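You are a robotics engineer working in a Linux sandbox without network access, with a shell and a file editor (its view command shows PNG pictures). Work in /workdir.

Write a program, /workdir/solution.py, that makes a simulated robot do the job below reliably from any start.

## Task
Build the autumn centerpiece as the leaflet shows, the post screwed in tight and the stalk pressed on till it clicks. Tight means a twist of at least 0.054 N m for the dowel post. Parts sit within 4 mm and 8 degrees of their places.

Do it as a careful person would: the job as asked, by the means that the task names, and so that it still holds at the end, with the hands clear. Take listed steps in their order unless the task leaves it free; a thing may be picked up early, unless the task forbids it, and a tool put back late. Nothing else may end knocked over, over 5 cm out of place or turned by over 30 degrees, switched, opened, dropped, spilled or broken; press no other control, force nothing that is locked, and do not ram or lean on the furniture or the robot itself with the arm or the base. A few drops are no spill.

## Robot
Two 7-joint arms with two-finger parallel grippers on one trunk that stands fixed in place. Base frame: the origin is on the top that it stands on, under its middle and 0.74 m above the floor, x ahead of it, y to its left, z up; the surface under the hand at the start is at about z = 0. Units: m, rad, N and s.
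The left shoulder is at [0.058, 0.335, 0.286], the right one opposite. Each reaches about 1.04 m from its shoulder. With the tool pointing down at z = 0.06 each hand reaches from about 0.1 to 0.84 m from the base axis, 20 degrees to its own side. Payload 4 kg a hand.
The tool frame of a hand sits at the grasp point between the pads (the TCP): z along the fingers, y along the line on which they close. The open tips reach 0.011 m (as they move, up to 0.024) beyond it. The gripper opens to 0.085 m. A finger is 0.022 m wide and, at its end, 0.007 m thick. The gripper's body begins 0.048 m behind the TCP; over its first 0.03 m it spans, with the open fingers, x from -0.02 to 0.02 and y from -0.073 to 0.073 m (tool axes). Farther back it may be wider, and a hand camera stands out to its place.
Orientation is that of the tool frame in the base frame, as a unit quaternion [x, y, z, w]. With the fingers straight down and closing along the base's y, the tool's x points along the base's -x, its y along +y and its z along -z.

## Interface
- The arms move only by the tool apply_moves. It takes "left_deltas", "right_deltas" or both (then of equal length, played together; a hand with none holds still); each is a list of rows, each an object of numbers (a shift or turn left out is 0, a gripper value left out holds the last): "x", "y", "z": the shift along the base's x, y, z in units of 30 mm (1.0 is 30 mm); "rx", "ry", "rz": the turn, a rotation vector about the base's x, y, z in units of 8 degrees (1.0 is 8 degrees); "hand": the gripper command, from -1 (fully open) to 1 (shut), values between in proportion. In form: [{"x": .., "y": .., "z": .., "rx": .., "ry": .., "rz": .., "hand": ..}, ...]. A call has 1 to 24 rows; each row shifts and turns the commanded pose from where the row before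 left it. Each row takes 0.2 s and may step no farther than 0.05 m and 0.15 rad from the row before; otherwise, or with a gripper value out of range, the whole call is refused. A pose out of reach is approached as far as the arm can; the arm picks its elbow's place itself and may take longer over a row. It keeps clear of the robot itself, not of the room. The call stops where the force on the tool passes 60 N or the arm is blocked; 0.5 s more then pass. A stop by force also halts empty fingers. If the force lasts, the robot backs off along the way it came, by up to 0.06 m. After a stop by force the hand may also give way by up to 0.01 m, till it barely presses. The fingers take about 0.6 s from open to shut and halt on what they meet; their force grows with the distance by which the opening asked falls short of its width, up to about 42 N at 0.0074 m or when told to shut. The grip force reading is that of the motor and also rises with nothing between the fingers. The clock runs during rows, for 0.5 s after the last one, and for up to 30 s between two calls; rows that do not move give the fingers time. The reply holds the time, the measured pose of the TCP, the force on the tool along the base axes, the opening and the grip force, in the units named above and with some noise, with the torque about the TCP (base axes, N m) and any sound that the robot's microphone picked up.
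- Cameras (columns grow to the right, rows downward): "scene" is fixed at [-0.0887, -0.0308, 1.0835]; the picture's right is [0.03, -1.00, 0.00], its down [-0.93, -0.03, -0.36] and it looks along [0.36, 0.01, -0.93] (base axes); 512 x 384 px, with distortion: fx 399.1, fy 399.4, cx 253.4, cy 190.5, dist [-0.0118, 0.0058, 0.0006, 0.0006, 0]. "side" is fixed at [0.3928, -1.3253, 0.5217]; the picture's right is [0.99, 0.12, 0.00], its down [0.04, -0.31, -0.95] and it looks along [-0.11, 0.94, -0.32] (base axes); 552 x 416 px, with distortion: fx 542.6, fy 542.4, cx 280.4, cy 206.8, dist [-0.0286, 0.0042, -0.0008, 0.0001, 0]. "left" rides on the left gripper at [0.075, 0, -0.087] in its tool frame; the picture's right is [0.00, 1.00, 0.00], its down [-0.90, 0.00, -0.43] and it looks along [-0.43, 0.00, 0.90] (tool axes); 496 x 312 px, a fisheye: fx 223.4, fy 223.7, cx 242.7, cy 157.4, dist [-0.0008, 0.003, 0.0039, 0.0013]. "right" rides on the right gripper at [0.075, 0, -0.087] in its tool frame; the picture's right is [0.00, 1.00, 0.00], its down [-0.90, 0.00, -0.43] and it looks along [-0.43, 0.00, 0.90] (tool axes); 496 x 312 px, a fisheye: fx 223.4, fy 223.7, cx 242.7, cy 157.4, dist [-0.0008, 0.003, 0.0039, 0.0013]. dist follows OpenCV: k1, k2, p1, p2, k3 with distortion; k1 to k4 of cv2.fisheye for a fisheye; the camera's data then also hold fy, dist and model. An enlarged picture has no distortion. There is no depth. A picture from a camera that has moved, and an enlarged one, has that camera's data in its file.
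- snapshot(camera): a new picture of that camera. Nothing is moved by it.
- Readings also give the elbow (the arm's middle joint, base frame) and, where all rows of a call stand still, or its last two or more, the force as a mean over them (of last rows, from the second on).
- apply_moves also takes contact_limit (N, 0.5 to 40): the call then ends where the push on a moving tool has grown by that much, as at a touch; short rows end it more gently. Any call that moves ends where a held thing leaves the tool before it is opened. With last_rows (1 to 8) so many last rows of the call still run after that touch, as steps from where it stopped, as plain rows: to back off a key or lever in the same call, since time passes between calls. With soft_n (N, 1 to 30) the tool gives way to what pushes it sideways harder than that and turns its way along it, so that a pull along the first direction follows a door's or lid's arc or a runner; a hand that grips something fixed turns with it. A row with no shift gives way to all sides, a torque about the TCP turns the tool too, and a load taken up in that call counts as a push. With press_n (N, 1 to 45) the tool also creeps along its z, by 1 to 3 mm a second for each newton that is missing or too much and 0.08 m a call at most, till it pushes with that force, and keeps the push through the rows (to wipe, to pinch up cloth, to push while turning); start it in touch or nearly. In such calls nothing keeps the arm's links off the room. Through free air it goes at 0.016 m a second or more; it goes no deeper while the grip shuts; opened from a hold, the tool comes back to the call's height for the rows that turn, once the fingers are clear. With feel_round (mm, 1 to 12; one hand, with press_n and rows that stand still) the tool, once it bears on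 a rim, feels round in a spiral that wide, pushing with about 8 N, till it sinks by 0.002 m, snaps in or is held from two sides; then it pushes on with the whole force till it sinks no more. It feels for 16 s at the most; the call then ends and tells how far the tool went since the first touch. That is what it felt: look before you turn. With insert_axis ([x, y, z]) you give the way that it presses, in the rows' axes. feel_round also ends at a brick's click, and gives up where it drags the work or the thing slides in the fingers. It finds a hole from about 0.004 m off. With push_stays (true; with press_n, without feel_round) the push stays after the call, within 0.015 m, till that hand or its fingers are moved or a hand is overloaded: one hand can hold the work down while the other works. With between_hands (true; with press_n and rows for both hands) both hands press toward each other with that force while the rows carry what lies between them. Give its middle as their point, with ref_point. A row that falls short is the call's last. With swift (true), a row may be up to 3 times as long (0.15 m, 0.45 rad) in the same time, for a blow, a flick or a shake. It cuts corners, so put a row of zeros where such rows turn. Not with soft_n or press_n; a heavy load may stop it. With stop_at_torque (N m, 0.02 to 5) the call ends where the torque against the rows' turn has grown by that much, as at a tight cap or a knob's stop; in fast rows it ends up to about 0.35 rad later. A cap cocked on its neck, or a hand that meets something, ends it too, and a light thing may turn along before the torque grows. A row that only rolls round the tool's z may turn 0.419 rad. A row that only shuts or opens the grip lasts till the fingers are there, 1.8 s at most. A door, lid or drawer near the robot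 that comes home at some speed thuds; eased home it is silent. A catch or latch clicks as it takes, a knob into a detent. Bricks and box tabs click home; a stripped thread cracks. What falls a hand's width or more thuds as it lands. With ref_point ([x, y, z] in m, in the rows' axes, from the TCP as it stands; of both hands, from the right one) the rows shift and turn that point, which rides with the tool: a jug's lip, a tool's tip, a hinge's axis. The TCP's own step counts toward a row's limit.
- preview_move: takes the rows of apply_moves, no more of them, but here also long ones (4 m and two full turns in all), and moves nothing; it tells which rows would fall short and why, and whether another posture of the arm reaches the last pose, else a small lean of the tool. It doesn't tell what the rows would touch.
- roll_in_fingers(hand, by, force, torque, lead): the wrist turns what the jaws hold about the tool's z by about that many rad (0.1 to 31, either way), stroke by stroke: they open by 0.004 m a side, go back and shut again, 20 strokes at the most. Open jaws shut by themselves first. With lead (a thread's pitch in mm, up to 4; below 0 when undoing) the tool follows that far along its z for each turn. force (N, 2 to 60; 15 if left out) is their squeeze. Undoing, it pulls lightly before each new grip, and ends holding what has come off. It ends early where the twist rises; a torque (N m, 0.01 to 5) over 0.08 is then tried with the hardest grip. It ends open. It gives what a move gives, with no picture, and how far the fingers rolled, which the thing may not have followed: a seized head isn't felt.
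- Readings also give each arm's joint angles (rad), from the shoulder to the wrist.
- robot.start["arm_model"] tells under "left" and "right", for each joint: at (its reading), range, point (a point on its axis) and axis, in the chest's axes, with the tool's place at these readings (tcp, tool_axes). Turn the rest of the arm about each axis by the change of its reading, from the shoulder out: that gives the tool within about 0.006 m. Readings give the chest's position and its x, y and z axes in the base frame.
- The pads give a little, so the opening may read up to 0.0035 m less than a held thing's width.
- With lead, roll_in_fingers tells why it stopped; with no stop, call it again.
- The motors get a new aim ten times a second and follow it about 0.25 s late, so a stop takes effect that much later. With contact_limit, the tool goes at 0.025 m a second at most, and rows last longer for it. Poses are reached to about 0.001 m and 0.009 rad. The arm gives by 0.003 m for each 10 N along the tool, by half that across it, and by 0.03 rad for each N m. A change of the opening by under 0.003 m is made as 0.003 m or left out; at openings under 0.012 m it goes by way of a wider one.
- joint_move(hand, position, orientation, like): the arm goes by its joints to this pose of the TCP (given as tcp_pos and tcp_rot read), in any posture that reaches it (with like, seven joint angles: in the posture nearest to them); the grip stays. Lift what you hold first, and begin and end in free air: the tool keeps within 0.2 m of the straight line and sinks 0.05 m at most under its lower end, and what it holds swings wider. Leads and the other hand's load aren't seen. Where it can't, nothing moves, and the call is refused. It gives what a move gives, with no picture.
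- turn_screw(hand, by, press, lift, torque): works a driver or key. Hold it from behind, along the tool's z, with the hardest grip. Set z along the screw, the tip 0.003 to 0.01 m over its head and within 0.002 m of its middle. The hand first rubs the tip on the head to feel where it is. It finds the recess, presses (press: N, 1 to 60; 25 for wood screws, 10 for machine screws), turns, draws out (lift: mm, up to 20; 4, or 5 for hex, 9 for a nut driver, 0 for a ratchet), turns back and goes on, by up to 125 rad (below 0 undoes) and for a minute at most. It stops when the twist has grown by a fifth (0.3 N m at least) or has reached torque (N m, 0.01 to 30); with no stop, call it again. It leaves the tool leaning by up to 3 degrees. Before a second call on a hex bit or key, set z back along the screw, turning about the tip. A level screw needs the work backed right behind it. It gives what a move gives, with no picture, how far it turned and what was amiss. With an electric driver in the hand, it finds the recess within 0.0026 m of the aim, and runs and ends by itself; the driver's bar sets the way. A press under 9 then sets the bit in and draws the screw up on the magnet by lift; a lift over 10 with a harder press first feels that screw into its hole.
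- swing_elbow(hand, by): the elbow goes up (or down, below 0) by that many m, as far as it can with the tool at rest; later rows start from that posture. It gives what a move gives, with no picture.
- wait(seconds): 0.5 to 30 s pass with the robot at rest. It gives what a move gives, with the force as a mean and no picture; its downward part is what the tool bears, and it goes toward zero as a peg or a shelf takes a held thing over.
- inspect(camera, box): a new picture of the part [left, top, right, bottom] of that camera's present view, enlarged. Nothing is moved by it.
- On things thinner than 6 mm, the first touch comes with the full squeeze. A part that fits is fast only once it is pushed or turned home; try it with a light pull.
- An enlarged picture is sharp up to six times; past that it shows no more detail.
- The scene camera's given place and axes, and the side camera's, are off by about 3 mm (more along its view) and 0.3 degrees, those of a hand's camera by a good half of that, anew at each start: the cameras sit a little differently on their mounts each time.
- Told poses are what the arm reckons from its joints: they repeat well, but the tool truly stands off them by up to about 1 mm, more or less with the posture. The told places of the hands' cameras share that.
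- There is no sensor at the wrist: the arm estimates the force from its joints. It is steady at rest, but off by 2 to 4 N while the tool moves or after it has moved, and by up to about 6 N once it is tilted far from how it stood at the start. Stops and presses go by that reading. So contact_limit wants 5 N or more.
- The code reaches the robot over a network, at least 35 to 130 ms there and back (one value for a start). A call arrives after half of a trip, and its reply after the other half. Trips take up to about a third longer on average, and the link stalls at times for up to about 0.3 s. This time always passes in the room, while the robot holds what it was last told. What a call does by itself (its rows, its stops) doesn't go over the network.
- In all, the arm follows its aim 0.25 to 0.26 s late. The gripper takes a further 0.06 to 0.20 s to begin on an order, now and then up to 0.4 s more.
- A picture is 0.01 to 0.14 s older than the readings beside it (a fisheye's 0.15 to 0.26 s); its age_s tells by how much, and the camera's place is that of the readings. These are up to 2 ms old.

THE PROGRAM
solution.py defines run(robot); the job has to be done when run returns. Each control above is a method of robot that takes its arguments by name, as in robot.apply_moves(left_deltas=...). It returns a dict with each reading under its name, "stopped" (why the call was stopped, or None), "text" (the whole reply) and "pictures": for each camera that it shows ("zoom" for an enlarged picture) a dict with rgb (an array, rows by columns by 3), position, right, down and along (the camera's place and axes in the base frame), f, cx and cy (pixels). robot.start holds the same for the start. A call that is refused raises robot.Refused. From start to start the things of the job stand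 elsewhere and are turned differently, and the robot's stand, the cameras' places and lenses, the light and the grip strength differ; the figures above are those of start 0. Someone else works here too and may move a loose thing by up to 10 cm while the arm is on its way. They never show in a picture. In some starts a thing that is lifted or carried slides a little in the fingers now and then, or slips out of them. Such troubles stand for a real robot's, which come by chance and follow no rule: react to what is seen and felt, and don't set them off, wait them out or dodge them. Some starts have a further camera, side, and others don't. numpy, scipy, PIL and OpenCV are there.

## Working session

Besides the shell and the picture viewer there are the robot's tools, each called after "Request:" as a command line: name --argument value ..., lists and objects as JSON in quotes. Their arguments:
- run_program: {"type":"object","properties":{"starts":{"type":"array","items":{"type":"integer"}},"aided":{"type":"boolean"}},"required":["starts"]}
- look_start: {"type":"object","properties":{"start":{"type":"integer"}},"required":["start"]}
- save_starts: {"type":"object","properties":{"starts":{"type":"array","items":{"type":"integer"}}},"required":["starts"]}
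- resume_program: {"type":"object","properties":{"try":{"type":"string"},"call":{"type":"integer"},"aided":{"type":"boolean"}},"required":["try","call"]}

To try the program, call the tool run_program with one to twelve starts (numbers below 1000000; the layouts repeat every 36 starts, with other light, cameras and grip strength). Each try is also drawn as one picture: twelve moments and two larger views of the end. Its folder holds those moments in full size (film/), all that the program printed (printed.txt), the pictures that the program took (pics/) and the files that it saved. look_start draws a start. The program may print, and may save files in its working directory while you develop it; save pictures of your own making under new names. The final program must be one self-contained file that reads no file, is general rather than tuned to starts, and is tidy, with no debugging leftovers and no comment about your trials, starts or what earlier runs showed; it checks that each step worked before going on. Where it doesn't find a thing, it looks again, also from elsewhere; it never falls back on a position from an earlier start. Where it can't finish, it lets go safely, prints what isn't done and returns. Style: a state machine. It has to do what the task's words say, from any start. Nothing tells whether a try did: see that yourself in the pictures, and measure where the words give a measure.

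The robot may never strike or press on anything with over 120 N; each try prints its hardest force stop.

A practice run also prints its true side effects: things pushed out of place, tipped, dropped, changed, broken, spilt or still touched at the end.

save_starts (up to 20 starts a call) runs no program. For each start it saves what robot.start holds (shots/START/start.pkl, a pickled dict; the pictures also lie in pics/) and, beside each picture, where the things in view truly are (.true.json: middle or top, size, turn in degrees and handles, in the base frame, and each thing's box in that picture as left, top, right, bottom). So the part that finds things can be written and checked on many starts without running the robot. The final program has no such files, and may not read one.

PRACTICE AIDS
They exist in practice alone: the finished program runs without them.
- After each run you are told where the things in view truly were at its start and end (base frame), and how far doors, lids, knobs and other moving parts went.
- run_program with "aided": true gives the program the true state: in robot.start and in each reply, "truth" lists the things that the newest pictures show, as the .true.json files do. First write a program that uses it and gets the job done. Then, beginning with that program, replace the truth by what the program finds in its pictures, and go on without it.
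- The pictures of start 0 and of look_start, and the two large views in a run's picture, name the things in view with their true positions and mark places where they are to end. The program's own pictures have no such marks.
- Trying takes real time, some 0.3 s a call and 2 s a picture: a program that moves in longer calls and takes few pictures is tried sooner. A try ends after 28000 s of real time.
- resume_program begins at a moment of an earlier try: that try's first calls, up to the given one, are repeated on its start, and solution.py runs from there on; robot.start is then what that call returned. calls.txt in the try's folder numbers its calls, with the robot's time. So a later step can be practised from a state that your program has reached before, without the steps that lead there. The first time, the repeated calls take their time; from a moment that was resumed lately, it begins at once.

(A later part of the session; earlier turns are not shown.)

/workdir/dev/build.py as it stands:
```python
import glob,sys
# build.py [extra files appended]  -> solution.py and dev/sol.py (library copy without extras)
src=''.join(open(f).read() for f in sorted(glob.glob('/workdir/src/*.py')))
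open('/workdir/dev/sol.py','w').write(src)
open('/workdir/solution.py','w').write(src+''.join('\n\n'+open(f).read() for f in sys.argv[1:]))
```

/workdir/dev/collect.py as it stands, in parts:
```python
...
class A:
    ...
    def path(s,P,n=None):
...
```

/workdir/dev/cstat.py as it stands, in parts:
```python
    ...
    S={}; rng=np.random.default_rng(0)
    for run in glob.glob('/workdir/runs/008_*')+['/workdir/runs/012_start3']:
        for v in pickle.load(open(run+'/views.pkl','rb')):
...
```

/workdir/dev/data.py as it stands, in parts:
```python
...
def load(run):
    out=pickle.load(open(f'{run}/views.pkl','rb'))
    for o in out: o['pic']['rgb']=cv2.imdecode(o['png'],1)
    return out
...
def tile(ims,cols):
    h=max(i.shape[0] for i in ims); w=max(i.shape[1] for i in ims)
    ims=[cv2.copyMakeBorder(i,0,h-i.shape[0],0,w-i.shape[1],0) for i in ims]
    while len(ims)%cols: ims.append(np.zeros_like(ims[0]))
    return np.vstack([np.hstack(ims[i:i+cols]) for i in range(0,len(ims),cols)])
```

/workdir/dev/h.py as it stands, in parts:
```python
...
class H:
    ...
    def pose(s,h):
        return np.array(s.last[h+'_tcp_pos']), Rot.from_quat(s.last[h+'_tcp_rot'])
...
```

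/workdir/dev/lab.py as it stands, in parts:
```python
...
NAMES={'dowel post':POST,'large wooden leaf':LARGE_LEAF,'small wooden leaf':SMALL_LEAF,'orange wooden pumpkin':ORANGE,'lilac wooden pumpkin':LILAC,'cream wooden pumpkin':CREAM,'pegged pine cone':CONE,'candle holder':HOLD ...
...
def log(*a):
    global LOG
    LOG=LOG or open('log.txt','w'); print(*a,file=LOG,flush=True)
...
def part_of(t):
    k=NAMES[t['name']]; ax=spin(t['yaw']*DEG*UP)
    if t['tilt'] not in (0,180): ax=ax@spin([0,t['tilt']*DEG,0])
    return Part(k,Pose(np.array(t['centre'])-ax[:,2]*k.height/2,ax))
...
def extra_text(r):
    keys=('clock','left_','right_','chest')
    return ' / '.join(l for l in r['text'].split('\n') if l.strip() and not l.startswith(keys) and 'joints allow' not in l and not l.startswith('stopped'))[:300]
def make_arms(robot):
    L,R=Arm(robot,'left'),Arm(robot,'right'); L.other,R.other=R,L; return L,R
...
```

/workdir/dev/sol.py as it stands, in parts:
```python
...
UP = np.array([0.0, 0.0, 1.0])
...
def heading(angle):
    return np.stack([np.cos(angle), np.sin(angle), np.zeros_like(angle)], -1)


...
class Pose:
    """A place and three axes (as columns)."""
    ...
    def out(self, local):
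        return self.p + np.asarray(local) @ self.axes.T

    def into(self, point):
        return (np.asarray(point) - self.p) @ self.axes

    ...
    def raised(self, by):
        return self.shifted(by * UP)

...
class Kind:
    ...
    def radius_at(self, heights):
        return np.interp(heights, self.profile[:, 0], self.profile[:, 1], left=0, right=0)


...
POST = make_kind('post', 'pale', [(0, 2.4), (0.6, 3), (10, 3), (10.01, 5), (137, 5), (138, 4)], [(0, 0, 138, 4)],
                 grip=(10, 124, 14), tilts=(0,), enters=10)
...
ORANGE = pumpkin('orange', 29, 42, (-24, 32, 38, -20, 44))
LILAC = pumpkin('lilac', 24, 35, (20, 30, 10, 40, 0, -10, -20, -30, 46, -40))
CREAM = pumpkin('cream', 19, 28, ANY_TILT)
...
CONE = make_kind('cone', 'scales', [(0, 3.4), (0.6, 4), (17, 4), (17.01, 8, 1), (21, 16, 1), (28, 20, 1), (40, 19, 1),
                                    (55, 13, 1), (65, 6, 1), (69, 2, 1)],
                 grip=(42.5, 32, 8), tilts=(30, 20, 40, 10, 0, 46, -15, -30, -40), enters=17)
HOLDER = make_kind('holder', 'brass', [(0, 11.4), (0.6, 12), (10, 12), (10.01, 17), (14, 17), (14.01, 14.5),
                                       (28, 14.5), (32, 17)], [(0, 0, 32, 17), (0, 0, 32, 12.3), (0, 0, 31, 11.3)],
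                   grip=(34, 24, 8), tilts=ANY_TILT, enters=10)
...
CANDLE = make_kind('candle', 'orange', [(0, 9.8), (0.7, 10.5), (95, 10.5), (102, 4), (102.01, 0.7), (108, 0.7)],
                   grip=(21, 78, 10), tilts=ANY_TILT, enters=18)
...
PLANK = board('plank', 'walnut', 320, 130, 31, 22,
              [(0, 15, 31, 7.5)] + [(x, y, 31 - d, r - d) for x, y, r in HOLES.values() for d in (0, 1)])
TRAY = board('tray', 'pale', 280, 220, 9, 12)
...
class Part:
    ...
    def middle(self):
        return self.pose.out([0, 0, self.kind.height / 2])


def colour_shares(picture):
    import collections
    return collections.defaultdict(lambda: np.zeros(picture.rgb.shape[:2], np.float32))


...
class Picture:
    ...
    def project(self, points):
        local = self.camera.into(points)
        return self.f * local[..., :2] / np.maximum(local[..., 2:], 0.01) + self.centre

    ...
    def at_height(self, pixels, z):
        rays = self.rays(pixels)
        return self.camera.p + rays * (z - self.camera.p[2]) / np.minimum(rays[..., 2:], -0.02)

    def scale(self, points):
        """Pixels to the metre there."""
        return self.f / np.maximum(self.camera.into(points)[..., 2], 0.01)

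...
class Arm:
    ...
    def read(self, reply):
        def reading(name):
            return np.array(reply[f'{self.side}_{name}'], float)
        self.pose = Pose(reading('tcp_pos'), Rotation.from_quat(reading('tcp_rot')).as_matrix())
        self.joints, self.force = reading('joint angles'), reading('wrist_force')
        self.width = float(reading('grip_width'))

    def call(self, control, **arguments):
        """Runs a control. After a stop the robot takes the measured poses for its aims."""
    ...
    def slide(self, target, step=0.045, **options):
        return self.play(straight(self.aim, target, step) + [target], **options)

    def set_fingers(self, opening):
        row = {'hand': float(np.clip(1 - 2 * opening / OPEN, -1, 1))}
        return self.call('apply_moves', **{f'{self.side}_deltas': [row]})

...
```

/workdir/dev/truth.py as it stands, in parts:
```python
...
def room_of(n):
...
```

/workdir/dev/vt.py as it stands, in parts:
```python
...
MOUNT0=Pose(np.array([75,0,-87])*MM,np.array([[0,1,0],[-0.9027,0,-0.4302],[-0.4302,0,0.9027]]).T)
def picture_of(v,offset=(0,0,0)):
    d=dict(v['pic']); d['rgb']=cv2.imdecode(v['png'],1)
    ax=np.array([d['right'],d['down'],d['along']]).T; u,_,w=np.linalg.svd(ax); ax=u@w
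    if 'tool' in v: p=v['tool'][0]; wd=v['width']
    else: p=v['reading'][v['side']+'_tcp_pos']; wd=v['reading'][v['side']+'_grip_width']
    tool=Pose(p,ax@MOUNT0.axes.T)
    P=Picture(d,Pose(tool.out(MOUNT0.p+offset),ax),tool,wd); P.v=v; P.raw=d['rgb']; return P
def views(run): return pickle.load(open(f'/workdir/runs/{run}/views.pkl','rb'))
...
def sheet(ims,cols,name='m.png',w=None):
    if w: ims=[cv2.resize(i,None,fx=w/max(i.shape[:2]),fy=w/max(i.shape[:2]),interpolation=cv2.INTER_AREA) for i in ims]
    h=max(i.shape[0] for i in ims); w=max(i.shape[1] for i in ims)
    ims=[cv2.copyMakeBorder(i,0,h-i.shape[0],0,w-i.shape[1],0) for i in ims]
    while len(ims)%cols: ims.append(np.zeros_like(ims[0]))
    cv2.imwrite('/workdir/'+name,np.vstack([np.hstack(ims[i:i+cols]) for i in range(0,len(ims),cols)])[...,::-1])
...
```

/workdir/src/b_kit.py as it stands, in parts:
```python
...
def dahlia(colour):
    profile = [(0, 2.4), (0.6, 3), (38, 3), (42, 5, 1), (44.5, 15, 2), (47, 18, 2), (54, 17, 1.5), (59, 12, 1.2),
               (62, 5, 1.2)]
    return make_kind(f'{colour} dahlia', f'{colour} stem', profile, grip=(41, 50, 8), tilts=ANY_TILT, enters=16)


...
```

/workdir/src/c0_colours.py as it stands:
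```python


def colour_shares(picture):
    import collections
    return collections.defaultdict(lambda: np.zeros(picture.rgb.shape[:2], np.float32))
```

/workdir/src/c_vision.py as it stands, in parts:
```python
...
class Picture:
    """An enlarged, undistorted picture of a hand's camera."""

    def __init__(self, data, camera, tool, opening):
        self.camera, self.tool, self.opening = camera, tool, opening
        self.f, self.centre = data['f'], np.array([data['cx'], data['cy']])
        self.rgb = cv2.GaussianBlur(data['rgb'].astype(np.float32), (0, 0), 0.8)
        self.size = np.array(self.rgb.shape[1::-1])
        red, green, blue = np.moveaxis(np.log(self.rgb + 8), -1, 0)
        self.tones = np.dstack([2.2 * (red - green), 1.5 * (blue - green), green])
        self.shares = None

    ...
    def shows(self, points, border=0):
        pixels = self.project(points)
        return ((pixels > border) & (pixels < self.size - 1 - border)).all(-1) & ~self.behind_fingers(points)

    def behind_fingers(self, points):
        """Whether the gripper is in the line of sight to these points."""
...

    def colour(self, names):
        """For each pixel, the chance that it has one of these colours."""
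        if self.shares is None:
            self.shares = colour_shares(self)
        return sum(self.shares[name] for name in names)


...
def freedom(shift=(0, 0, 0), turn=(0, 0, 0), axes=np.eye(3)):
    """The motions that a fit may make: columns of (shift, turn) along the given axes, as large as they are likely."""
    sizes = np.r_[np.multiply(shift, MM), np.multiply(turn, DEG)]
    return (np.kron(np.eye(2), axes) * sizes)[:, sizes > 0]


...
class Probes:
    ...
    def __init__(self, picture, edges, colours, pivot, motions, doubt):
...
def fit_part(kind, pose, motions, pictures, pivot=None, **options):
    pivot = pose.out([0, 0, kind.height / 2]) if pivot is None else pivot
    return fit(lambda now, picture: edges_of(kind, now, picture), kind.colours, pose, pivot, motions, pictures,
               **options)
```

```bash
cd /workdir && cat runs/014_start3/log.txt | cut -c1-330
```

```text
0.07 t=140.8 [-0.3  0.  -0.3] [ 0.5 -0.4 -0.6] [0.12, 0.07, 0.1] fingers rolled: 0.035 / strokes: 2
0.08 t=151.5 [ 0.2  0.2 -0.4] [-0.6 -0.1 -0.2] [0.07, -0.09, 0.1] fingers rolled: 0.035 / strokes: 2
0.09 t=186.5 [ 1.5  0.1 -0.1] [-0.6 -0.3 -0.1] [0.15, 0.0, 0.23] fingers rolled: 2.915 / strokes: 6
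0.11 t=216.3 [ 0.7 -0.4  0.2] [-1.1  0.6 -0.3] [-0.12, -0.14, 0.24] fingers rolled: 3.002 / strokes: 5
0.13 t=241.1 [0.4 0.  0.2] [-0.4  0.7 -0.2] [-0.07, -0.01, 0.19] fingers rolled: 3.002 / strokes: 3
0.16 t=266.4 [0.2 0.2 0.4] [ 0.   0.6 -1. ] [-0.07, -0.05, 0.06] fingers rolled: 3.002 / strokes: 3
0.2 t=283.2 [ 1.6 -1.3  0.4] [-1.1  0.9 -0.9] [-0.01, -0.12, 0.17] fingers rolled: 3.002 / strokes: 2
0.25 t=306.2 [0.8 0.3 0.1] [-0.6  0.3 -0.6] [0.1, -0.02, 0.09] fingers rolled: 3.002 / strokes: 3
0.3 t=329.5 [ 1.5 -0.5  0.7] [-1.2 -0.3 -0.8] [0.08, -0.12, 0.19] fingers rolled: 3.002 / strokes: 3
0.4 t=352.8 [1.  0.5 1.3] [ 0.   0.  -1.1] [0.09, 0.01, 0.22] fingers rolled: 3.002 / strokes: 3
0.6 t=375.9 [1.  0.3 1.6] [-1.6  0.9 -1.2] [-0.09, -0.29, 0.13] fingers rolled: 3.002 / strokes: 3
```

```bash
cd /workdir && python3 - <<'E'
import pickle
for v in pickle.load(open('runs/011_start3/views.pkl','rb')):
    print(v['tag'],[(t['centre'],t['yaw'],t['tilt'],{k:x for k,x in t.items() if k not in('centre','yaw','tilt','name','box','size')}) for t in v['truth'] if t['name'] in('dowel post',)])
E
cat runs/014_start3/printed.txt | head; ls runs/014_start3
```

```text
pre [([0.445, 0.23, 0.078], -90.0, 0, {'foot_top_z': [0.009, 0.147]})]
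own [([0.304, -0.079, 0.114], -124.0, 0, {'foot_top_z': [0.046, 0.183]})]
other [([0.304, -0.079, 0.114], -124.0, 0, {'foot_top_z': [0.046, 0.183]})]
other [([0.304, -0.079, 0.101], -124.0, 0, {'foot_top_z': [0.033, 0.17]})]
other [([0.304, -0.079, 0.093], -124.0, 0, {'foot_top_z': [0.024, 0.162]})]
own [([0.304, -0.079, 0.093], -124.0, 0, {'foot_top_z': [0.024, 0.162]})]
other [([0.306, -0.074, 0.093], -124.0, 0, {'foot_top_z': [0.024, 0.162]})]
other [([0.305, -0.073, 0.09], -42.0, 0, {'foot_top_z': [0.021, 0.159]})]
other [([0.305, -0.073, 0.09], -117.0, 0, {'foot_top_z': [0.021, 0.159]})]
other [([0.305, -0.073, 0.09], -117.0, 0, {'foot_top_z': [0.021, 0.159]})]
calls.txt
film
film.png
log.txt
printed.txt
solution.py
```

```bash
cd /workdir && cat > dev/exp4.py <<'E'
def run(robot):
    L,R=make_arms(robot); z0=L.pose
    def yaw():
        T=robot.snapshot(camera='right')['truth']
        return [(t['name'][:6],t['yaw']) for t in T if t['name'] in('dowel post','centerpiece plank')]
    log(yaw())
    for by,tq,f in ((-0.3,0.054,30),(1,0.08,15),(1,0.08,30),(1,0.08,60),(-0.3,0.054,30),(-0.3,0.07,30),(0.6,0.09,30),(0.6,0.12,60),(-0.3,0.054,30),(-0.3,0.08,30)):
        r=L.call('roll_in_fingers',hand='left',by=by,force=f,torque=tq,lead=1.0*np.sign(by)); L.aim=L.pose
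        log(by,tq,f,'t=%.1f'%r['clock'],np.round((L.pose.p-z0.p)*1000,1),r['left_wrist_torque'],extra_text(r),'|',r['stopped'],yaw())
        if 'crack' in r['text']: break
    r=L.set_fingers(0.03)
    r=L.slide(L.pose.raised(0.06))
E
python3 dev/build.py dev/lab.py dev/exp4.py
```

```text
(no output)
```

Request:
resume_program --try "011_start3" --call 22 --aided true

```text
start 3: the program ran to its end; ended at 246 s after 23 calls; force stops 0; side effects: none; picture: runs/015_start3/film.png
truly, at the start (base frame, m): centerpiece plank middle [0.305, -0.094, 0.016], turned 4.0 degrees; large wooden leaf middle [0.345, 0.191, 0.021], turned -90.0 degrees; orange wooden pumpkin middle [0.258, 0.16, 0.03], turned -90.0 degrees; small wooden leaf middle [0.347, -0.321, 0.021], turned -90.0 degrees; lilac wooden pumpkin middle [0.227, -0.298, 0.027], turned 27.0 degrees; cream wooden pumpkin middle [0.377, 0.076, 0.014], turned -75.0 degrees; candle holder middle [0.086, 0.132, 0.016], turned -153.0 degrees; dinner candle middle [0.445, 0.302, 0.063], turned -90.0 degrees; pegged pine cone middle [0.381, 0.305, 0.044], turned -27.0 degrees; candle holder middle [0.396, -0.465, 0.025], turned -16.0 degrees; dinner candle middle [0.445, -0.43, 0.063], turned -90.0 degrees; pegged pine cone middle [0.435, -0.299, 0.044], turned -12.0 degrees; red silk dahlia middle [0.255, 0.302, 0.04], turned -90.0 degrees; yellow silk dahlia middle [0.113, -0.424, 0.031], turned -71.0 degrees; pink silk dahlia middle [0.241, -0.486, 0.04], turned 100.0 degrees; dowel post middle [0.445, 0.23, 0.078], turned -90.0 degrees
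truly, at the end (base frame, m): centerpiece plank middle [0.306, -0.088, 0.016], turned 4.0 degrees; large wooden leaf middle [0.345, 0.191, 0.021], turned -90.0 degrees; orange wooden pumpkin middle [0.258, 0.16, 0.03], turned -90.0 degrees; small wooden leaf middle [0.347, -0.321, 0.021], turned -90.0 degrees; lilac wooden pumpkin middle [0.227, -0.298, 0.027], turned 27.0 degrees; cream wooden pumpkin middle [0.377, 0.076, 0.014], turned -75.0 degrees; candle holder middle [0.086, 0.132, 0.016], turned -153.0 degrees; dinner candle middle [0.445, 0.302, 0.063], turned -90.0 degrees; pegged pine cone middle [0.381, 0.305, 0.044], turned -27.0 degrees; candle holder middle [0.396, -0.465, 0.025], turned -16.0 degrees; dinner candle middle [0.445, -0.43, 0.063], turned -90.0 degrees; pegged pine cone middle [0.435, -0.299, 0.044], turned -12.0 degrees; red silk dahlia middle [0.255, 0.302, 0.04], turned -90.0 degrees; yellow silk dahlia middle [0.113, -0.424, 0.031], turned -71.0 degrees; pink silk dahlia middle [0.241, -0.486, 0.04], turned 100.0 degrees; dowel post middle [0.305, -0.073, 0.09], turned -121.0 degrees
```

```bash
cd /workdir && cat runs/015_start3/log.txt | cut -c1-400
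```

```text
[('center', 4.0), ('dowel ', -117.0)]
-0.3 0.054 30 t=141.2 [0.2 0.1 0. ] [-0.04, 0.08, 0.05] fingers rolled: -0.035 / strokes: 2 | the twist at the wrist rose to the torque asked for [('center', 4.0), ('dowel ', -117.0)]
1 0.08 15 t=152.2 [-0.2  0.  -0.3] [0.19, -0.03, 0.08] fingers rolled: 0.035 / strokes: 2 | the twist at the wrist rose to the torque asked for [('center', 4.0), ('dowel ', -121.0)]
1 0.08 30 t=163.6 [ 0.1  0.1 -0.5] [-0.01, -0.13, 0.14] fingers rolled: 0.035 / strokes: 2 | the twist at the wrist rose to the torque asked for [('center', 4.0), ('dowel ', -124.0)]
1 0.08 60 t=179.4 [-0.1  0.2 -0.6] [0.07, -0.04, 0.15] fingers rolled: 0.995 / strokes: 2 | None [('center', 4.0), ('dowel ', -124.0)]
-0.3 0.054 30 t=190.8 [ 0.1  0.  -0.6] [0.09, -0.07, 0.2] fingers rolled: -0.017 / strokes: 2 | the twist at the wrist rose to the torque asked for [('center', 4.0), ('dowel ', -123.0)]
-0.3 0.07 30 t=202.5 [-0.1  0.2 -0.7] [-0.18, 0.0, 0.17] fingers rolled: -0.035 / strokes: 2 | the twist at the wrist rose to the torque asked for [('center', 4.0), ('dowel ', -121.0)]
0.6 0.09 30 t=213.8 [ 0.   0.4 -0.7] [-0.14, -0.15, 0.12] fingers rolled: 0.035 / strokes: 2 | the twist at the wrist rose to the torque asked for [('center', 4.0), ('dowel ', -124.0)]
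0.6 0.12 60 t=220.2 [ 0.1  0.6 -0.7] [-0.01, -0.15, 0.18] fingers rolled: 0.593 / strokes: 1 | None [('center', 4.0), ('dowel ', -124.0)]
-0.3 0.054 30 t=232.0 [ 0.1  0.5 -0.7] [-0.03, 0.08, 0.16] fingers rolled: -0.017 / strokes: 2 | the twist at the wrist rose to the torque asked for [('center', 4.0), ('dowel ', -124.0)]
-0.3 0.08 30 t=243.8 [ 0.   0.5 -0.8] [0.1, 0.04, 0.16] fingers rolled: -0.035 / strokes: 2 | the twist at the wrist rose to the torque asked for [('center', 4.0), ('dowel ', -121.0)]
```

```bash
cd /workdir && cat > dev/stalks.py <<'E'
# locate the stalk in each survey by its dark olive colour, for labelling
from vt import *
import os
ims=[]; OUT={}
for run in sorted(glob.glob('/workdir/runs/008_*')+glob.glob('/workdir/runs/013_*')):
    run=os.path.basename(run); V=[v for v in views(run) if v['tag']=='survey']
    T={(t['name'],tuple(t['centre'])):t for v in V for t in v['truth']}; parts=[part_of(t) for t in T.values() if t['name'] in NAMES]
    post=[p for p in parts if p.kind is POST][0]; off=post.pose.p-[0.445,0.28,0]
    best=(0,)
    for v in V:
        if v['side']!='right': continue
        P=picture_of(v); u=P.tones[...,0]/2.2; w=P.tones[...,1]/1.5; L=P.tones[...,2]
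        m=((u>-0.1)&(u<0.3)&(w<-0.35)&(L<4.2)).astype('f4'); m=cv2.GaussianBlur(m,(0,0),5)
        yy,xx=np.mgrid[:m.shape[0],:m.shape[1]]; X=P.at_height(np.dstack([xx,yy]),0.018)
        ok=(X[...,0]<0.58)&(X[...,0]>0.05)&(X[...,1]<off[1]-0.15)&(X[...,1]>off[1]-0.56)&(xx>20)&(yy>20)&(xx<476)&(yy<476)
        for p in parts: ok&=np.hypot(*(np.dstack([xx,yy])-P.project(p.middle)).transpose(2,0,1))>p.kind.radius*P.scale(p.middle)
        m*=ok; i=np.unravel_index(m.argmax(),m.shape); s=m[i]*P.scale(X[i])
        if s>best[0]: best=(s,P,i,X[i])
    s,P,i,X=best; OUT[run]=X
    im=cv2.getRectSubPix(P.raw,(100,100),(float(i[1]),float(i[0]))); im=cv2.resize(im,None,fx=2,fy=2,interpolation=cv2.INTER_CUBIC); cv2.putText(im,run,(3,14),0,0.45,(255,255,0),1); ims.append(im); print(run,X*1000,s)
sheet(ims,6); pickle.dump(OUT,open('/workdir/dev/stalks.pkl','wb'))
E
cd dev && python3 stalks.py
```

```text
008_start0 [ 319.62 -374.13   18.  ] 467.44268642614605
008_start12 [ 403.17 -345.2    18.  ] 656.0547456012823
008_start18 [ 281.47 -497.69   18.  ] 549.5171660985069
008_start20 [ 470.28 -566.32   18.  ] 656.0471915415793
008_start5 [ 505.37 -517.5    18.  ] 424.7468382732758
008_start7 [ 307.31 -275.31   18.  ] 642.7589208216988
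013_start1 [ 462.07 -398.8    18.  ] 1113.2844270306016
013_start11 [ 431.37 -252.74   18.  ] 453.9023417802258
013_start13 [ 262.27 -267.3    18.  ] 536.2371359482911
013_start14 [ 358.75 -416.01   18.  ] 752.8321519612922
013_start17 [ 408.06 -488.94   18.  ] 582.0660526454712
013_start19 [ 360.26 -446.49   18.  ] 467.22595049433085
013_start2 [ 302.21 -235.25   18.  ] 462.7320764164866
013_start22 [ 397.88 -547.73   18.  ] 282.3865561068138
013_start41 [ 503.03 -514.62   18.  ] 850.7200980273542
013_start48 [ 412.68 -325.65   18.  ] 653.8297668828876
013_start59 [ 362.33 -397.89   18.  ] 358.52732371268314
013_start9 [ 538.13 -587.73   18.  ] 560.7791407954576
```

View /workdir/m.png

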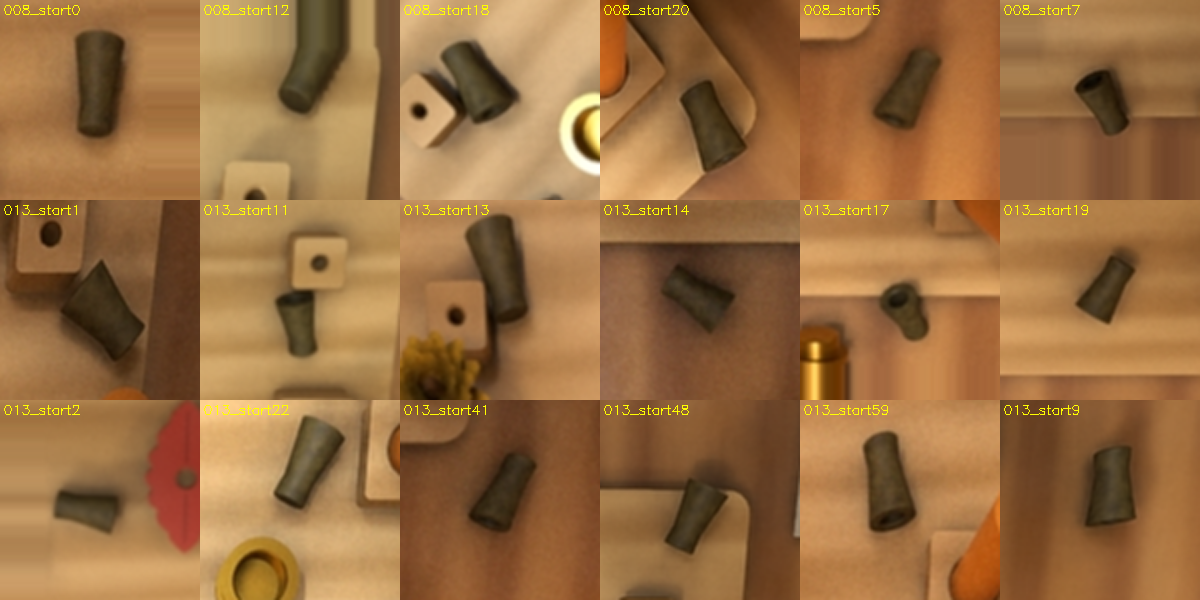

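```bash
cd /workdir && python3 - <<'E'
import re
s=open('src/c_vision.py').read()
s=s.replace('''    def __init__(self, data, camera, tool, opening):
        self.camera, self.tool, self.opening = camera, tool, opening
''','''    def __init__(self, data, camera, tool, opening, focus):
        self.camera, self.tool, self.opening, self.focus = camera, tool, opening, focus
''')
s=s.replace('''    def colour(self, names):
        """For each pixel, the chance that it has one of these colours."""
        if self.shares is None:
            self.shares = colour_shares(self)
        return sum(self.shares[name] for name in names)
''','''    def looks(self):
        """For each pixel: warmth, tint, lightness and roughness."""
        red, green, blue = np.moveaxis(np.log(self.rgb + 8), -1, 0)
        light = (red + green) / 2
        zoom = 1000 / self.scale(self.focus)
        coarse = cv2.resize(cv2.GaussianBlur(light, (0, 0), 0.4 / zoom), None, fx=zoom, fy=zoom)
        rough = np.sqrt(np.maximum(cv2.cornerMinEigenVal(coarse, 7), 0))
        rough = cv2.resize(cv2.GaussianBlur(rough, (0, 0), 1.0), light.shape[::-1])
        return np.dstack([0.55 * (red - green) - 0.83 * (blue - green), 0.83 * (red - green) + 0.55 * (blue - green),
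                          light, np.log(rough + 0.01)])

    def colour(self, names):
        """For each pixel, the chance that it has one of these colours."""
        if self.shares is None:
            self.shares = colour_shares(self.looks())
        return sum(self.shares[name] for name in names)
''')
open('src/c_vision.py','w').write(s)
s=open('dev/vt.py').read()
s=s.replace("P=Picture(d,Pose(tool.out(MOUNT0.p+offset),ax),tool,wd); P.v=v","""P=Picture(d,Pose(tool.out(MOUNT0.p+offset),ax),tool,wd,None)
    P.focus=v['focus'] if 'focus' in v else P.at_height(P.size/2,0.03) if v['tag'] in('survey','pre','aside','after') else tool.out([0,0,0.02])
    P.v=v""")
s+='''
def silhouette(P,part,shrink,zr=None):
    m=np.zeros(P.rgb.shape[:2],'u1'); k=part.kind
    if P.camera.into(part.middle)[2]<0.05: return m>0
    if k.flat:
        O=k.outline*(1-shrink/k.outline.max(0))
        for z in ((k.height,) if shrink>0 else np.linspace(0,k.height,6)): cv2.fillPoly(m,[P.project(part.pose.out(np.c_[O,np.full(len(O),z)])).round().astype('i4')],1)
        if shrink>0:
            for x,y,z,r in k.rims: cv2.fillPoly(m,[P.project(part.pose.out(heading(np.linspace(0,6.28,20))*(r+0.001)+[x,y,k.height])).round().astype('i4')],0)
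        return m>0
    lo,hi=zr or (0,k.height); zs=np.linspace(lo+shrink,hi-shrink,16); H=heading(np.linspace(0,6.283,24))
    C=[P.project(part.pose.out(H*max(k.radius_at(np.clip(z,1e-4,k.height-1e-4))-shrink,1e-4)+z*UP)) for z in zs]
    for A,B in zip(C,C[1:]): cv2.fillConvexPoly(m,cv2.convexHull(np.r_[A,B].round().astype('i4')),1)
    return m>0
'''
open('dev/vt.py','w').write(s)
E
python3 dev/build.py
cat > dev/label.py <<'E'
# labelled pixel samples for the colour table
from vt import *
import os
ST=pickle.load(open('/workdir/dev/stalks.pkl','rb')); rng=np.random.default_rng(0); S={}; ims=[]
def add(name,F,m,n):
    if m.sum()>25: S.setdefault(name,[]).append(F[m][rng.integers(0,m.sum(),min(n,m.sum()*2))])
for run in list(ST)+['012_start3']:
    V=[v for v in views(run) if v['tag'] in('survey','pre','after')]
    room=room_of(int(run.split('start')[1])); off=room.trays['left'].p
    for v in V:
        P=picture_of(v); F=P.looks(); free=np.ones(F.shape[:2],bool); lab=np.zeros(F.shape[:2],'u1')
        parts=[part_of(t) for t in v['truth'] if t['name'] in NAMES]; tilts=[t['tilt'] for t in v['truth'] if t['name'] in NAMES]
        if v['tag']=='survey':
            for p in room.loose:
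                if all(np.linalg.norm(p.middle-q.middle)>0.02 for q in parts): free&=~silhouette(P,p,-0.008)
        yy,xx=np.mgrid[:F.shape[0],:F.shape[1]]; px=np.dstack([xx,yy]); X=P.at_height(px,0.0)
        big=[silhouette(P,p,-0.004 if t in(0,180,90) else -0.012) for p,t in zip(parts,tilts)]
        for b in big: free&=~b
        for i,(p,t) in enumerate(zip(parts,tilts)):
            k=p.kind; zr=(0.044,0.062) if 'dahlia' in k.name else (0.02,0.066) if k is CONE else (0.03,0.138) if k is POST else (0.02,0.1) if k is CANDLE else (0.01,0.032) if k is HOLDER and p.middle[2]>0.03 else None
            if t not in(0,180,90) and k not in(ORANGE,LILAC,CREAM,HOLDER): continue
            if t in (0,180): p=Part(k,fit_part(k,p.pose,freedom((1.5,1.5,0)),[P],trials=100).pose) if P.shows(p.middle,20) else p
            m=silhouette(P,p,(0.003 if k is not POST else 0.002) if t in(0,180) else 0.007,zr)
            for j,b in enumerate(big):
                if j!=i and parts[j].middle[2]>p.middle[2]: m&=~b
            m&=~P.behind_fingers(P.at_height(px,p.middle[2]))
            if k in(ORANGE,LILAC,CREAM): m&=F[...,2]>np.median(F[...,2][m])-0.7 if m.any() else False
            add(k.colours[0],F,m,250 if v['tag']=='survey' else 500); lab[m]=255
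        if v['tag']!='survey': continue
        d=np.hypot(*(px-P.project(ST[run])).transpose(2,0,1))/P.scale(ST[run]); free&=d>0.032
        m=(d<0.014)&(P.tones[...,0]/2.2<0.27)&(F[...,2]<4.45); m=cv2.erode(m.astype('u1'),np.ones((3,3)))>0
        if run!='008_start12': add('olive',F,m,400); lab[m]=255
        pl=Part(PLANK,room.plank); add('walnut',F,silhouette(P,pl,0.004)&free&(X[...,0]>0.16),300); free&=~silhouette(P,pl,-0.004)
        for tr in room.trays.values():
            t=Part(TRAY,tr); add('pale',F,silhouette(P,t,0.01)&free,300); free&=~silhouette(P,t,-0.01)
        x,y=X[...,0],X[...,1]
        mat=(x>0.13)&(x<0.39)&(y>-0.28)&(y<0.24)&(F[...,0]<0.1); add('mat',F,mat&free,200)
        back=(x>off[0]+0.16)&(abs(y-off[1]+0.282)<0.45)
        add('paper',F,back&free&(F[...,0]<0.33)&(F[...,2]>4.3)&(abs(F[...,1])<0.12),100)
        add('other',F,free&~back&~mat&(x>-0.03)&(x<0.66)&(y<off[1]+0.14)&(y>off[1]-0.95),900)
pickle.dump({k:np.vstack(v) for k,v in S.items()},open('/workdir/dev/samples.pkl','wb'))
for k,v in S.items(): X=np.vstack(v); print(k,len(v),len(X),np.median(X,0),X.std(0))
E
cd dev && time python3 label.py
```

```text
Traceback (most recent call last):
  File "/workdir/dev/label.py", line 22, in <module>
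    if t in (0,180): p=Part(k,fit_part(k,p.pose,freedom((1.5,1.5,0)),[P],trials=100).pose) if P.shows(p.middle,20) else p
                              ~~~~~~~~^^^^^^^^^^^^^^^^^^^^^^^^^^^^^^^^^^^^^^^^^^^^^^
  File "/workdir/dev/sol.py", line 483, in fit_part
    return fit(lambda now, picture: edges_of(kind, now, picture), kind.colours, pose, pivot, motions, pictures,
  File "/workdir/dev/sol.py", line 458, in fit
    probes = [Probes(picture, edges_for(now, picture), colours, pivot + motions[:3] @ state[:-1], motions, doubt)
              ~~~~~~^^^^^^^^^^^^^^^^^^^^^^^^^^^^^^^^^^^^^^^^^^^^^^^^^^^^^^^^^^^^^^^^^^^^^^^^^^^^^^^^^^^^^^^^^^^^^
  File "/workdir/dev/sol.py", line 421, in __init__
    total = np.cumsum(sample(picture.colour(colours), lines), 1)
                             ~~~~~~~~~~~~~~^^^^^^^^^
  File "/workdir/dev/sol.py", line 276, in colour
    return sum(self.shares[name] for name in names)
  File "/workdir/dev/sol.py", line 276, in <genexpr>
    return sum(self.shares[name] for name in names)
               ~~~~~~~~~~~^^^^^^
  File "/workdir/dev/sol.py", line 208, in <lambda>
    return collections.defaultdict(lambda: np.zeros(picture.rgb.shape[:2], np.float32))
                                                    ^^^^^^^^^^^
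AttributeError: 'numpy.ndarray' object has no attribute 'rgb'

real	0m4.949s
user	0m2.882s
sys	0m0.400s
```

```bash
cd /workdir && sed -i 's/picture.rgb.shape/picture.shape/' src/c0_colours.py && python3 dev/build.py && cd dev && time python3 label.py
```

```text
Still running in the background as job /tmp/bash_jobs.1000/1b738a52cc5f (pid 2927).
```

```bash
cd /workdir && top -b -n1 | head -12; cat /tmp/bash_jobs.1000/1b738a52cc5f/stderr | tail
```

```text
top - 01:53:11 up  1:41,  0 users,  load average: 1.38, 1.02, 0.58
Tasks: 83 total, 2 running, 81 sleep, 0 d-sleep, 0 stopped, 0 zombie
%Cpu(s): 48.8 us,  7.3 sy,  0.0 ni, 43.9 id,  0.0 wa,  0.0 hi,  0.0 si,  0.0 st 
MiB Mem :   3984.7 total,   3483.1 free,    451.9 used,    269.6 buff/cache     
MiB Swap:      0.0 total,      0.0 free,      0.0 used.   3532.8 avail Mem 

  PID USER      PR  NI    VIRT    RES    SHR S  %CPU  %MEM     TIME+ COMMAND
 2931 agent     20   0  602816 211220  59084 R 103.6   5.2   9:30.76 python3.13
   43 root      39  19       0      0      0 S   4.9   0.0   0:00.69 khugepaged
    1 root      10 -10   65948  13528   9996 S   0.0   0.3   0:22.58 process_a+
    2 root      20   0       0      0      0 S   0.0   0.0   0:00.00 kthreadd
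    3 root      20   0       0      0      0 S   0.0   0.0   0:00.00 pool_work+
```

```bash
cd /workdir && kill -- -$(cat /tmp/bash_jobs.1000/1b738a52cc5f/pid); cd dev && sed 's/^for run in list(ST)+\[.012_start3.\]:/for run in ["013_start1"]:/; s/^pickle.dump.*//' label.py > /tmp/l2.py && PYTHONPATH=. timeout 300 python3 -m cProfile -s tottime /tmp/l2.py | head -40 | cut -c1-160
```

```text
         886 function calls (866 primitive calls) in 0.013 seconds

   Ordered by: internal time

   ncalls  tottime  percall  cumtime  percall filename:lineno(function)
        3    0.012    0.004    0.012    0.004 {built-in method builtins.compile}
     10/3    0.000    0.000    0.013    0.004 <frozen importlib._bootstrap>:480(_call_with_frames_removed)
       12    0.000    0.000    0.000    0.000 <frozen importlib._bootstrap_external>:1621(find_spec)
        3    0.000    0.000    0.000    0.000 {method 'read' of '_io.BufferedReader' objects}
       63    0.000    0.000    0.000    0.000 <frozen importlib._bootstrap_external>:131(_path_join)
        6    0.000    0.000    0.000    0.000 {built-in method _io.open_code}
       20    0.000    0.000    0.000    0.000 {built-in method posix.stat}
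      4/1    0.000    0.000    0.013    0.013 <frozen importlib._bootstrap>:1349(_find_and_load)
        3    0.000    0.000    0.012    0.004 <frozen importlib._bootstrap_external>:1090(get_code)
        4    0.000    0.000    0.000    0.000 <frozen importlib._bootstrap>:1240(_find_spec)
        4    0.000    0.000    0.000    0.000 <frozen importlib._bootstrap>:304(acquire)
      4/1    0.000    0.000    0.013    0.013 {built-in method builtins.exec}
        4    0.000    0.000    0.000    0.000 <frozen importlib._bootstrap>:426(_get_module_lock)
        1    0.000    0.000    0.000    0.000 <frozen zipimport>:68(__init__)
        4    0.000    0.000    0.000    0.000 <frozen importlib._bootstrap_external>:1519(_get_spec)
        1    0.000    0.000    0.000    0.000 {built-in method posix.listdir}
      132    0.000    0.000    0.000    0.000 {method 'rstrip' of 'str' objects}
        1    0.000    0.000    0.012    0.012 vt.py:1(<module>)
        6    0.000    0.000    0.000    0.000 <frozen importlib._bootstrap_external>:509(cache_from_source)
      4/1    0.000    0.000    0.013    0.013 <frozen importlib._bootstrap>:1304(_find_and_load_unlocked)
        1    0.000    0.000    0.000    0.000 {method 'disable' of '_lsprof.Profiler' objects}
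       69    0.000    0.000    0.000    0.000 {method 'join' of 'str' objects}
        3    0.000    0.000    0.000    0.000 <frozen importlib._bootstrap>:733(_init_module_attrs)
        6    0.000    0.000    0.000    0.000 <frozen importlib._bootstrap_external>:1211(get_data)
      3/1    0.000    0.000    0.013    0.013 <frozen importlib._bootstrap_external>:1017(exec_module)
        4    0.000    0.000    0.000    0.000 <frozen importlib._bootstrap>:372(release)
      3/1    0.000    0.000    0.013    0.013 <frozen importlib._bootstrap>:911(_load_unlocked)
        4    0.000    0.000    0.000    0.000 <frozen importlib._bootstrap>:124(setdefault)
        3    0.000    0.000    0.000    0.000 {method '__exit__' of '_io._IOBase' objects}
        3    0.000    0.000    0.000    0.000 <frozen importlib._bootstrap_external>:830(spec_from_file_location)
       60    0.000    0.000    0.000    0.000 <frozen importlib._bootstrap>:491(_verbose_message)
        6    0.000    0.000    0.000    0.000 <frozen importlib._bootstrap_external>:137(_path_split)
        4    0.000    0.000    0.000    0.000 <frozen importlib._bootstrap>:74(__new__)
       20    0.000    0.000    0.000    0.000 <frozen importlib._bootstrap_external>:145(_path_stat)
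        3    0.000    0.000    0.000    0.000 <frozen importlib._bootstrap>:806(module_from_spec)Traceback (most recent call last):
  File "<frozen runpy>", line 203, in _run_module_as_main
  File "<frozen runpy>", line 88, in _run_code
    main()
    ~~~~^^
    runctx(code, globs, None, options.outfile, options.sort)
    ~~~~~~^^^^^^^^^^^^^^^^^^^^^^^^^^^^^^^^^^^^^^^^^^^^^^^^^^
    return _pyprofile._Utils(Profile).runctx(statement, globals, locals,
           ~~~~~~~~~~~~~~~~~~~~~~~~~~~~~~~~~^^^^^^^^^^^^^^^^^^^^^^^^^^^^
                                             filename, sort)
                                             ^^^^^^^^^^^^^^^
    prof.runctx(statement, globals, locals)
    ~~~~~~~~~~~^^^^^^^^^^^^^^^^^^^^^^^^^^^^
    exec(cmd, globals, locals)
    ~~~~^^^^^^^^^^^^^^^^^^^^^^
  File "/tmp/l2.py", line 2, in <module>
    from vt import *
  File "/workdir/dev/vt.py", line 1, in <module>
    from truth import *
  File "/workdir/dev/truth.py", line 1, in <module>
    from sol import *
  File "/workdir/dev/sol.py", line 7, in <module>
    import cv2
ModuleNotFoundError: No module named 'cv2'
Exception ignored on flushing sys.stdout:
BrokenPipeError: [Errno 32] Broken pipe
```

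```bash
cd /workdir/dev && cp /tmp/l2.py l2.py && timeout 200 python3 -m cProfile -s tottime l2.py 2>&1 | head -32 | cut -c1-160; rm l2.py
```

```text
coral 4 1000 [ 0.64  0.66  4.62 -3.8 ] [0.07 0.08 0.1  0.36]
lilac 2 500 [-0.04  0.43  4.87 -3.11] [0.12 0.06 0.21 0.58]
yellow 2 500 [ 1.16 -0.27  4.06 -1.85] [0.21 0.17 0.45 0.46]
walnut 7 2100 [ 0.35  0.12  4.57 -3.92] [0.06 0.03 0.12 0.3 ]
pale 12 3500 [ 0.48 -0.01  5.11 -4.06] [0.08 0.03 0.22 0.4 ]
mat 8 1600 [-0.21 -0.04  4.58 -4.03] [0.04 0.02 0.09 0.14]
other 10 9000 [ 0.49  0.05  4.68 -3.97] [0.36 0.06 0.27 0.31]
brass 5 1250 [ 1.08 -0.28  4.78 -2.7 ] [0.44 0.17 0.57 0.55]
orange 6 1500 [ 1.28 -0.07  4.74 -3.38] [0.29 0.11 0.29 0.47]
scales 3 750 [ 0.32  0.07  4.22 -1.73] [0.09 0.04 0.32 0.28]
olive 2 552 [ 0.6  -0.1   4.16 -3.14] [0.04 0.03 0.13 0.37]
paper 4 400 [ 0.16  0.03  5.26 -4.12] [0.05 0.02 0.21 0.76]
green 6 1400 [ 0.35 -0.43  4.82 -3.93] [0.06 0.03 0.14 0.41]
cream 3 750 [ 0.22 -0.02  5.26 -2.98] [0.04 0.02 0.18 0.52]
red 1 250 [ 0.64  0.72  4.06 -2.43] [0.06 0.14 0.23 0.3 ]
pink 1 250 [ 0.38  0.77  4.25 -2.12] [0.07 0.17 0.32 0.35]
         1146524 function calls (1128627 primitive calls) in 24.367 seconds

   Ordered by: internal time

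   ncalls  tottime  percall  cumtime  percall filename:lineno(function)
    10483   14.529    0.001   14.529    0.001 {method 'reduce' of 'numpy.ufunc' objects}
      378    5.155    0.014   19.531    0.052 sol.py:245(behind_fingers)
      170    1.057    0.006    2.068    0.012 sol.py:229(rays)
      170    0.725    0.004    2.793    0.016 sol.py:233(at_height)
     6728    0.406    0.000    0.406    0.000 sol.py:71(into)
        1    0.281    0.281   24.371   24.371 l2.py:1(<module>)
     1314    0.241    0.000    1.003    0.001 sol.py:20(unit)
     3828    0.172    0.000    0.780    0.000 _linalg.py:2623(norm)
     1149    0.086    0.000    0.086    0.000 {built-in method builtins.abs}
      832    0.079    0.000    0.080    0.000 _pocketfft.py:58(_raw_fft)
    91/88    0.070    0.001    0.073    0.001 {built-in method _imp.create_dynamic}
```

```bash
cd /workdir/dev && python3 - <<'E'
s=open('label.py').read()
s=s.replace("m&=~P.behind_fingers(P.at_height(px,p.middle[2]))","m&=~hid")
s=s.replace("        big=[","        hid=cv2.dilate(cv2.resize(P.behind_fingers(X[::4,::4]).astype('u1'),F.shape[1::-1],interpolation=cv2.INTER_NEAREST),np.ones((9,9)))>0; free&=~hid\n        big=[")
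open('label.py','w').write(s)
E
time python3 label.py
```

```text
green 93 25368 [ 0.37 -0.42  4.76 -3.97] [0.11 0.08 0.31 0.73]
cream 52 13344 [ 0.26 -0.01  5.23 -2.91] [0.08 0.02 0.22 0.54]
orange 140 38298 [ 1.31 -0.09  4.86 -3.39] [0.27 0.11 0.31 0.58]
scales 99 26060 [ 0.38  0.08  4.03 -1.6 ] [0.11 0.04 0.53 0.41]
pale 240 71366 [ 0.49 -0.01  5.11 -4.08] [0.13 0.04 0.28 0.54]
other 200 180000 [ 0.5   0.03  4.75 -4.09] [0.36 0.06 0.33 0.39]
brass 94 24440 [ 1.13 -0.31  4.71 -2.6 ] [0.5  0.19 0.59 0.63]
red 40 10564 [ 0.69  0.74  3.83 -2.14] [0.11 0.14 0.45 0.45]
mat 158 31600 [-0.19 -0.04  4.56 -4.15] [0.05 0.02 0.16 0.22]
coral 102 25888 [ 0.61  0.61  4.82 -3.92] [0.09 0.07 0.19 0.45]
lilac 47 12320 [-0.05  0.42  4.85 -3.1 ] [0.11 0.05 0.3  0.52]
walnut 124 37200 [ 0.34  0.11  4.62 -4.1 ] [0.06 0.03 0.17 0.31]
paper 87 8700 [ 0.17  0.02  5.23 -4.12] [0.06 0.03 0.26 0.73]
yellow 37 10250 [ 1.19 -0.35  4.31 -2.1 ] [0.21 0.14 0.46 0.54]
pink 34 9250 [ 0.38  0.76  4.26 -2.08] [0.11 0.14 0.41 0.48]
olive 31 7122 [ 0.54 -0.09  4.25 -3.08] [0.07 0.04 0.15 0.48]
real	0m57.475s
user	0m56.880s
sys	0m0.808s
```

```bash
cd /workdir/dev && cat > train.py <<'E'
import pickle,numpy as np
from scipy.optimize import minimize
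from scipy.special import logsumexp
S=pickle.load(open('/workdir/dev/samples.pkl','rb')); rng=np.random.default_rng(0)
S['other']=np.vstack([S['other'],S.pop('mat'),S.pop('paper')])
N=dict(other=9,pale=3,walnut=2,green=2,coral=1,orange=2,lilac=2,cream=2,olive=2,scales=2,brass=4,red=2,yellow=2,pink=1)
PRI=dict(other=10,pale=4,walnut=2)
names=list(N); X=[];Y=[]
for i,k in enumerate(names):
    n=3000*PRI.get(k,1); x=S[k][rng.integers(0,len(S[k]),n)].astype(float); x+=rng.standard_normal(x.shape)*[0.035,0.015,0.13,0.15]; X.append(x); Y+= [i]*n
def em(x,k):
    best=None
    for t in range(3):
        mu=x[rng.integers(0,len(x),k)]; sd=np.tile(x.std(0),(k,1)); w=np.zeros(k)
        for it in range(50):
            l=w-np.log(sd).sum(1)-0.5*(((x[:,None]-mu)/sd)**2).sum(2); z=logsumexp(l,1); r=np.exp(l-z[:,None]); n=r.sum(0)+1e-6
            mu=r.T@x/n[:,None]; sd=np.sqrt(np.maximum(r.T@x**2/n[:,None]-mu**2,1e-4)); w=np.log(n/len(x))
        if best is None or z.mean()>best[0]: best=(z.mean(),w,mu,sd)
    return best[1:]
W=[];MU=[];SD=[];C=[]
for i,k in enumerate(names):
    w,mu,sd=em(X[i][:12000],N[k]); W+=list(w+np.log(PRI.get(k,1))-np.log(sd).sum(1)); MU+=list(mu); SD+=list(sd); C+=[i]*N[k]
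X=np.vstack(X);Y=np.array(Y);C=np.array(C);K=len(C); own=C[None]==Y[:,None]
W=np.array(W);MU=np.array(MU);SD=np.array(SD); X2=X**2
def f(p):
    w=W+p[:K]; mu=MU+p[K:5*K].reshape(K,4)*SD; sd=SD*np.exp(p[5*K:].reshape(K,4)); a=1/sd**2
    l=w-0.5*(X2@a.T-2*X@(mu*a).T+(mu**2*a).sum(1)); l-=l.max(1,keepdims=True); e=np.exp(l); z=e.sum(1); eo=e*own; zo=eo.sum(1)+1e-3*z
    g=(e/z[:,None]-(eo+1e-3*e)/zo[:,None])/len(X); g0=g.sum(0); g1=g.T@X; g2=g.T@X2
    gm=(g1-g0[:,None]*mu)*a*SD; gs=(g2-2*mu*g1+mu**2*g0[:,None])*a
    lam=np.r_[np.full(K,2e-5),np.full(8*K,4e-4)]
    return np.log(z/zo).mean()+(lam*p**2).sum(),np.r_[g0,gm.ravel(),gs.ravel()]+2*lam*p
print(f(np.zeros(9*K))[0]); r=minimize(f,np.zeros(9*K),jac=True,method='L-BFGS-B',options=dict(maxiter=250)); p=r.x; print(r.fun)
w=W+p[:K]; mu=MU+p[K:5*K].reshape(K,4)*SD; sd=SD*np.exp(p[5*K:].reshape(K,4)); w-=w.min()
l=w-0.5*(((X[:,None]-mu)/sd)**2).sum(2); e=np.exp(l-logsumexp(l,1)[:,None]); Pc=e@(C[:,None]==np.arange(len(names)))
for i,k in enumerate(names):
    m=Pc[Y==i].mean(0); print(k.ljust(7),' '.join('%s %.2f'%(names[j],m[j]) for j in np.argsort(-m)[:4]))
rows=''.join("    (%-9s %4.1f, (%5.2f, %5.2f, %4.2f, %5.2f), (%4.2f, %5.3f, %4.2f, %4.2f)),\n"%(repr(names[C[i]])+',',w[i],*mu[i],*sd[i]) for i in range(K))
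open('/workdir/src/c0_colours.py','w').write('''

# ---------------------------------------------------------------- colours

# Swatches: the colour, its log weight, and the middle and spread of warmth, tint, lightness and roughness.
SWATCHES = [
'''+rows+''']


def colour_shares(looks):
    """For each colour, a map of the chance that a pixel has it."""
    names, weights, middles, spreads = (np.array(column) for column in zip(*SWATCHES))
    terms = np.hstack([middles, np.full_like(middles, -0.5)]) / np.tile(spreads, 2) ** 2
    fits = terms.astype(np.float32) @ np.dstack([looks, looks ** 2]).reshape(-1, 8).T
    fits += (weights - 0.5 * ((middles / spreads) ** 2).sum(1))[:, None].astype(np.float32)
    fits = np.exp(np.maximum(fits - fits.max(0), -30))
    fits /= fits.sum(0)
    return {name: fits[names == name].sum(0).reshape(looks.shape[:2]) for name in set(names)}
''')
E
time python3 train.py && cd .. && sed -i "s/f'{colour} stem'/colour/" src/b_kit.py && python3 dev/build.py && cat > dev/t3.py <<'E'
from vt import *
import sys
PAL=dict(other=(60,60,60),pale=(200,170,120),walnut=(110,60,40),green=(0,220,0),coral=(255,90,90),orange=(255,130,0),lilac=(190,120,255),cream=(255,255,255),olive=(0,255,255),scales=(0,80,255),brass=(255,255,0),red=(200,0,0),yellow=(150,150,0),pink=(255,0,200))
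def classes(P): return sum(P.colour([k])[...,None]*np.array(c) for k,c in PAL.items()).clip(0,255).astype('u1')
if __name__=='__main__':
    ims=[]
    for a in sys.argv[1:]:
        run,idx=a.split(':'); V=views(run)
        for i in idx.split(','):
            P=picture_of(V[int(i)]); t=time.time(); c=classes(P); ims+=[P.raw,c]
    print(time.time()-t); sheet(ims,6,w=300)
E
cd dev && python3 t3.py 013_start1:1,2,3,12,13,9 013_start14:1,2,3 013_start22:0,1,2
```

```text
0.318950802741816
0.27758493057067063
other   other 0.86 pale 0.08 walnut 0.03 cream 0.01
pale    pale 0.75 other 0.20 cream 0.02 orange 0.01
walnut  walnut 0.84 other 0.16 scales 0.01 pale 0.00
green   green 0.98 yellow 0.01 pale 0.01 brass 0.00
coral   coral 0.97 red 0.01 pink 0.01 other 0.00
orange  orange 0.87 other 0.05 pale 0.04 brass 0.03
lilac   lilac 0.99 other 0.01 pink 0.00 pale 0.00
cream   cream 0.79 other 0.09 pale 0.08 brass 0.02
olive   olive 0.92 pale 0.03 other 0.03 cream 0.00
scales  scales 0.92 other 0.03 walnut 0.01 red 0.01
brass   brass 0.72 yellow 0.18 other 0.03 orange 0.02
red     red 0.89 pink 0.07 scales 0.02 coral 0.01
yellow  yellow 0.77 brass 0.18 scales 0.01 other 0.01
pink    pink 0.90 red 0.07 coral 0.01 scales 0.01
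0.2194662094116211
real	0m50.135s
user	1m11.520s
sys	0m5.921s
```

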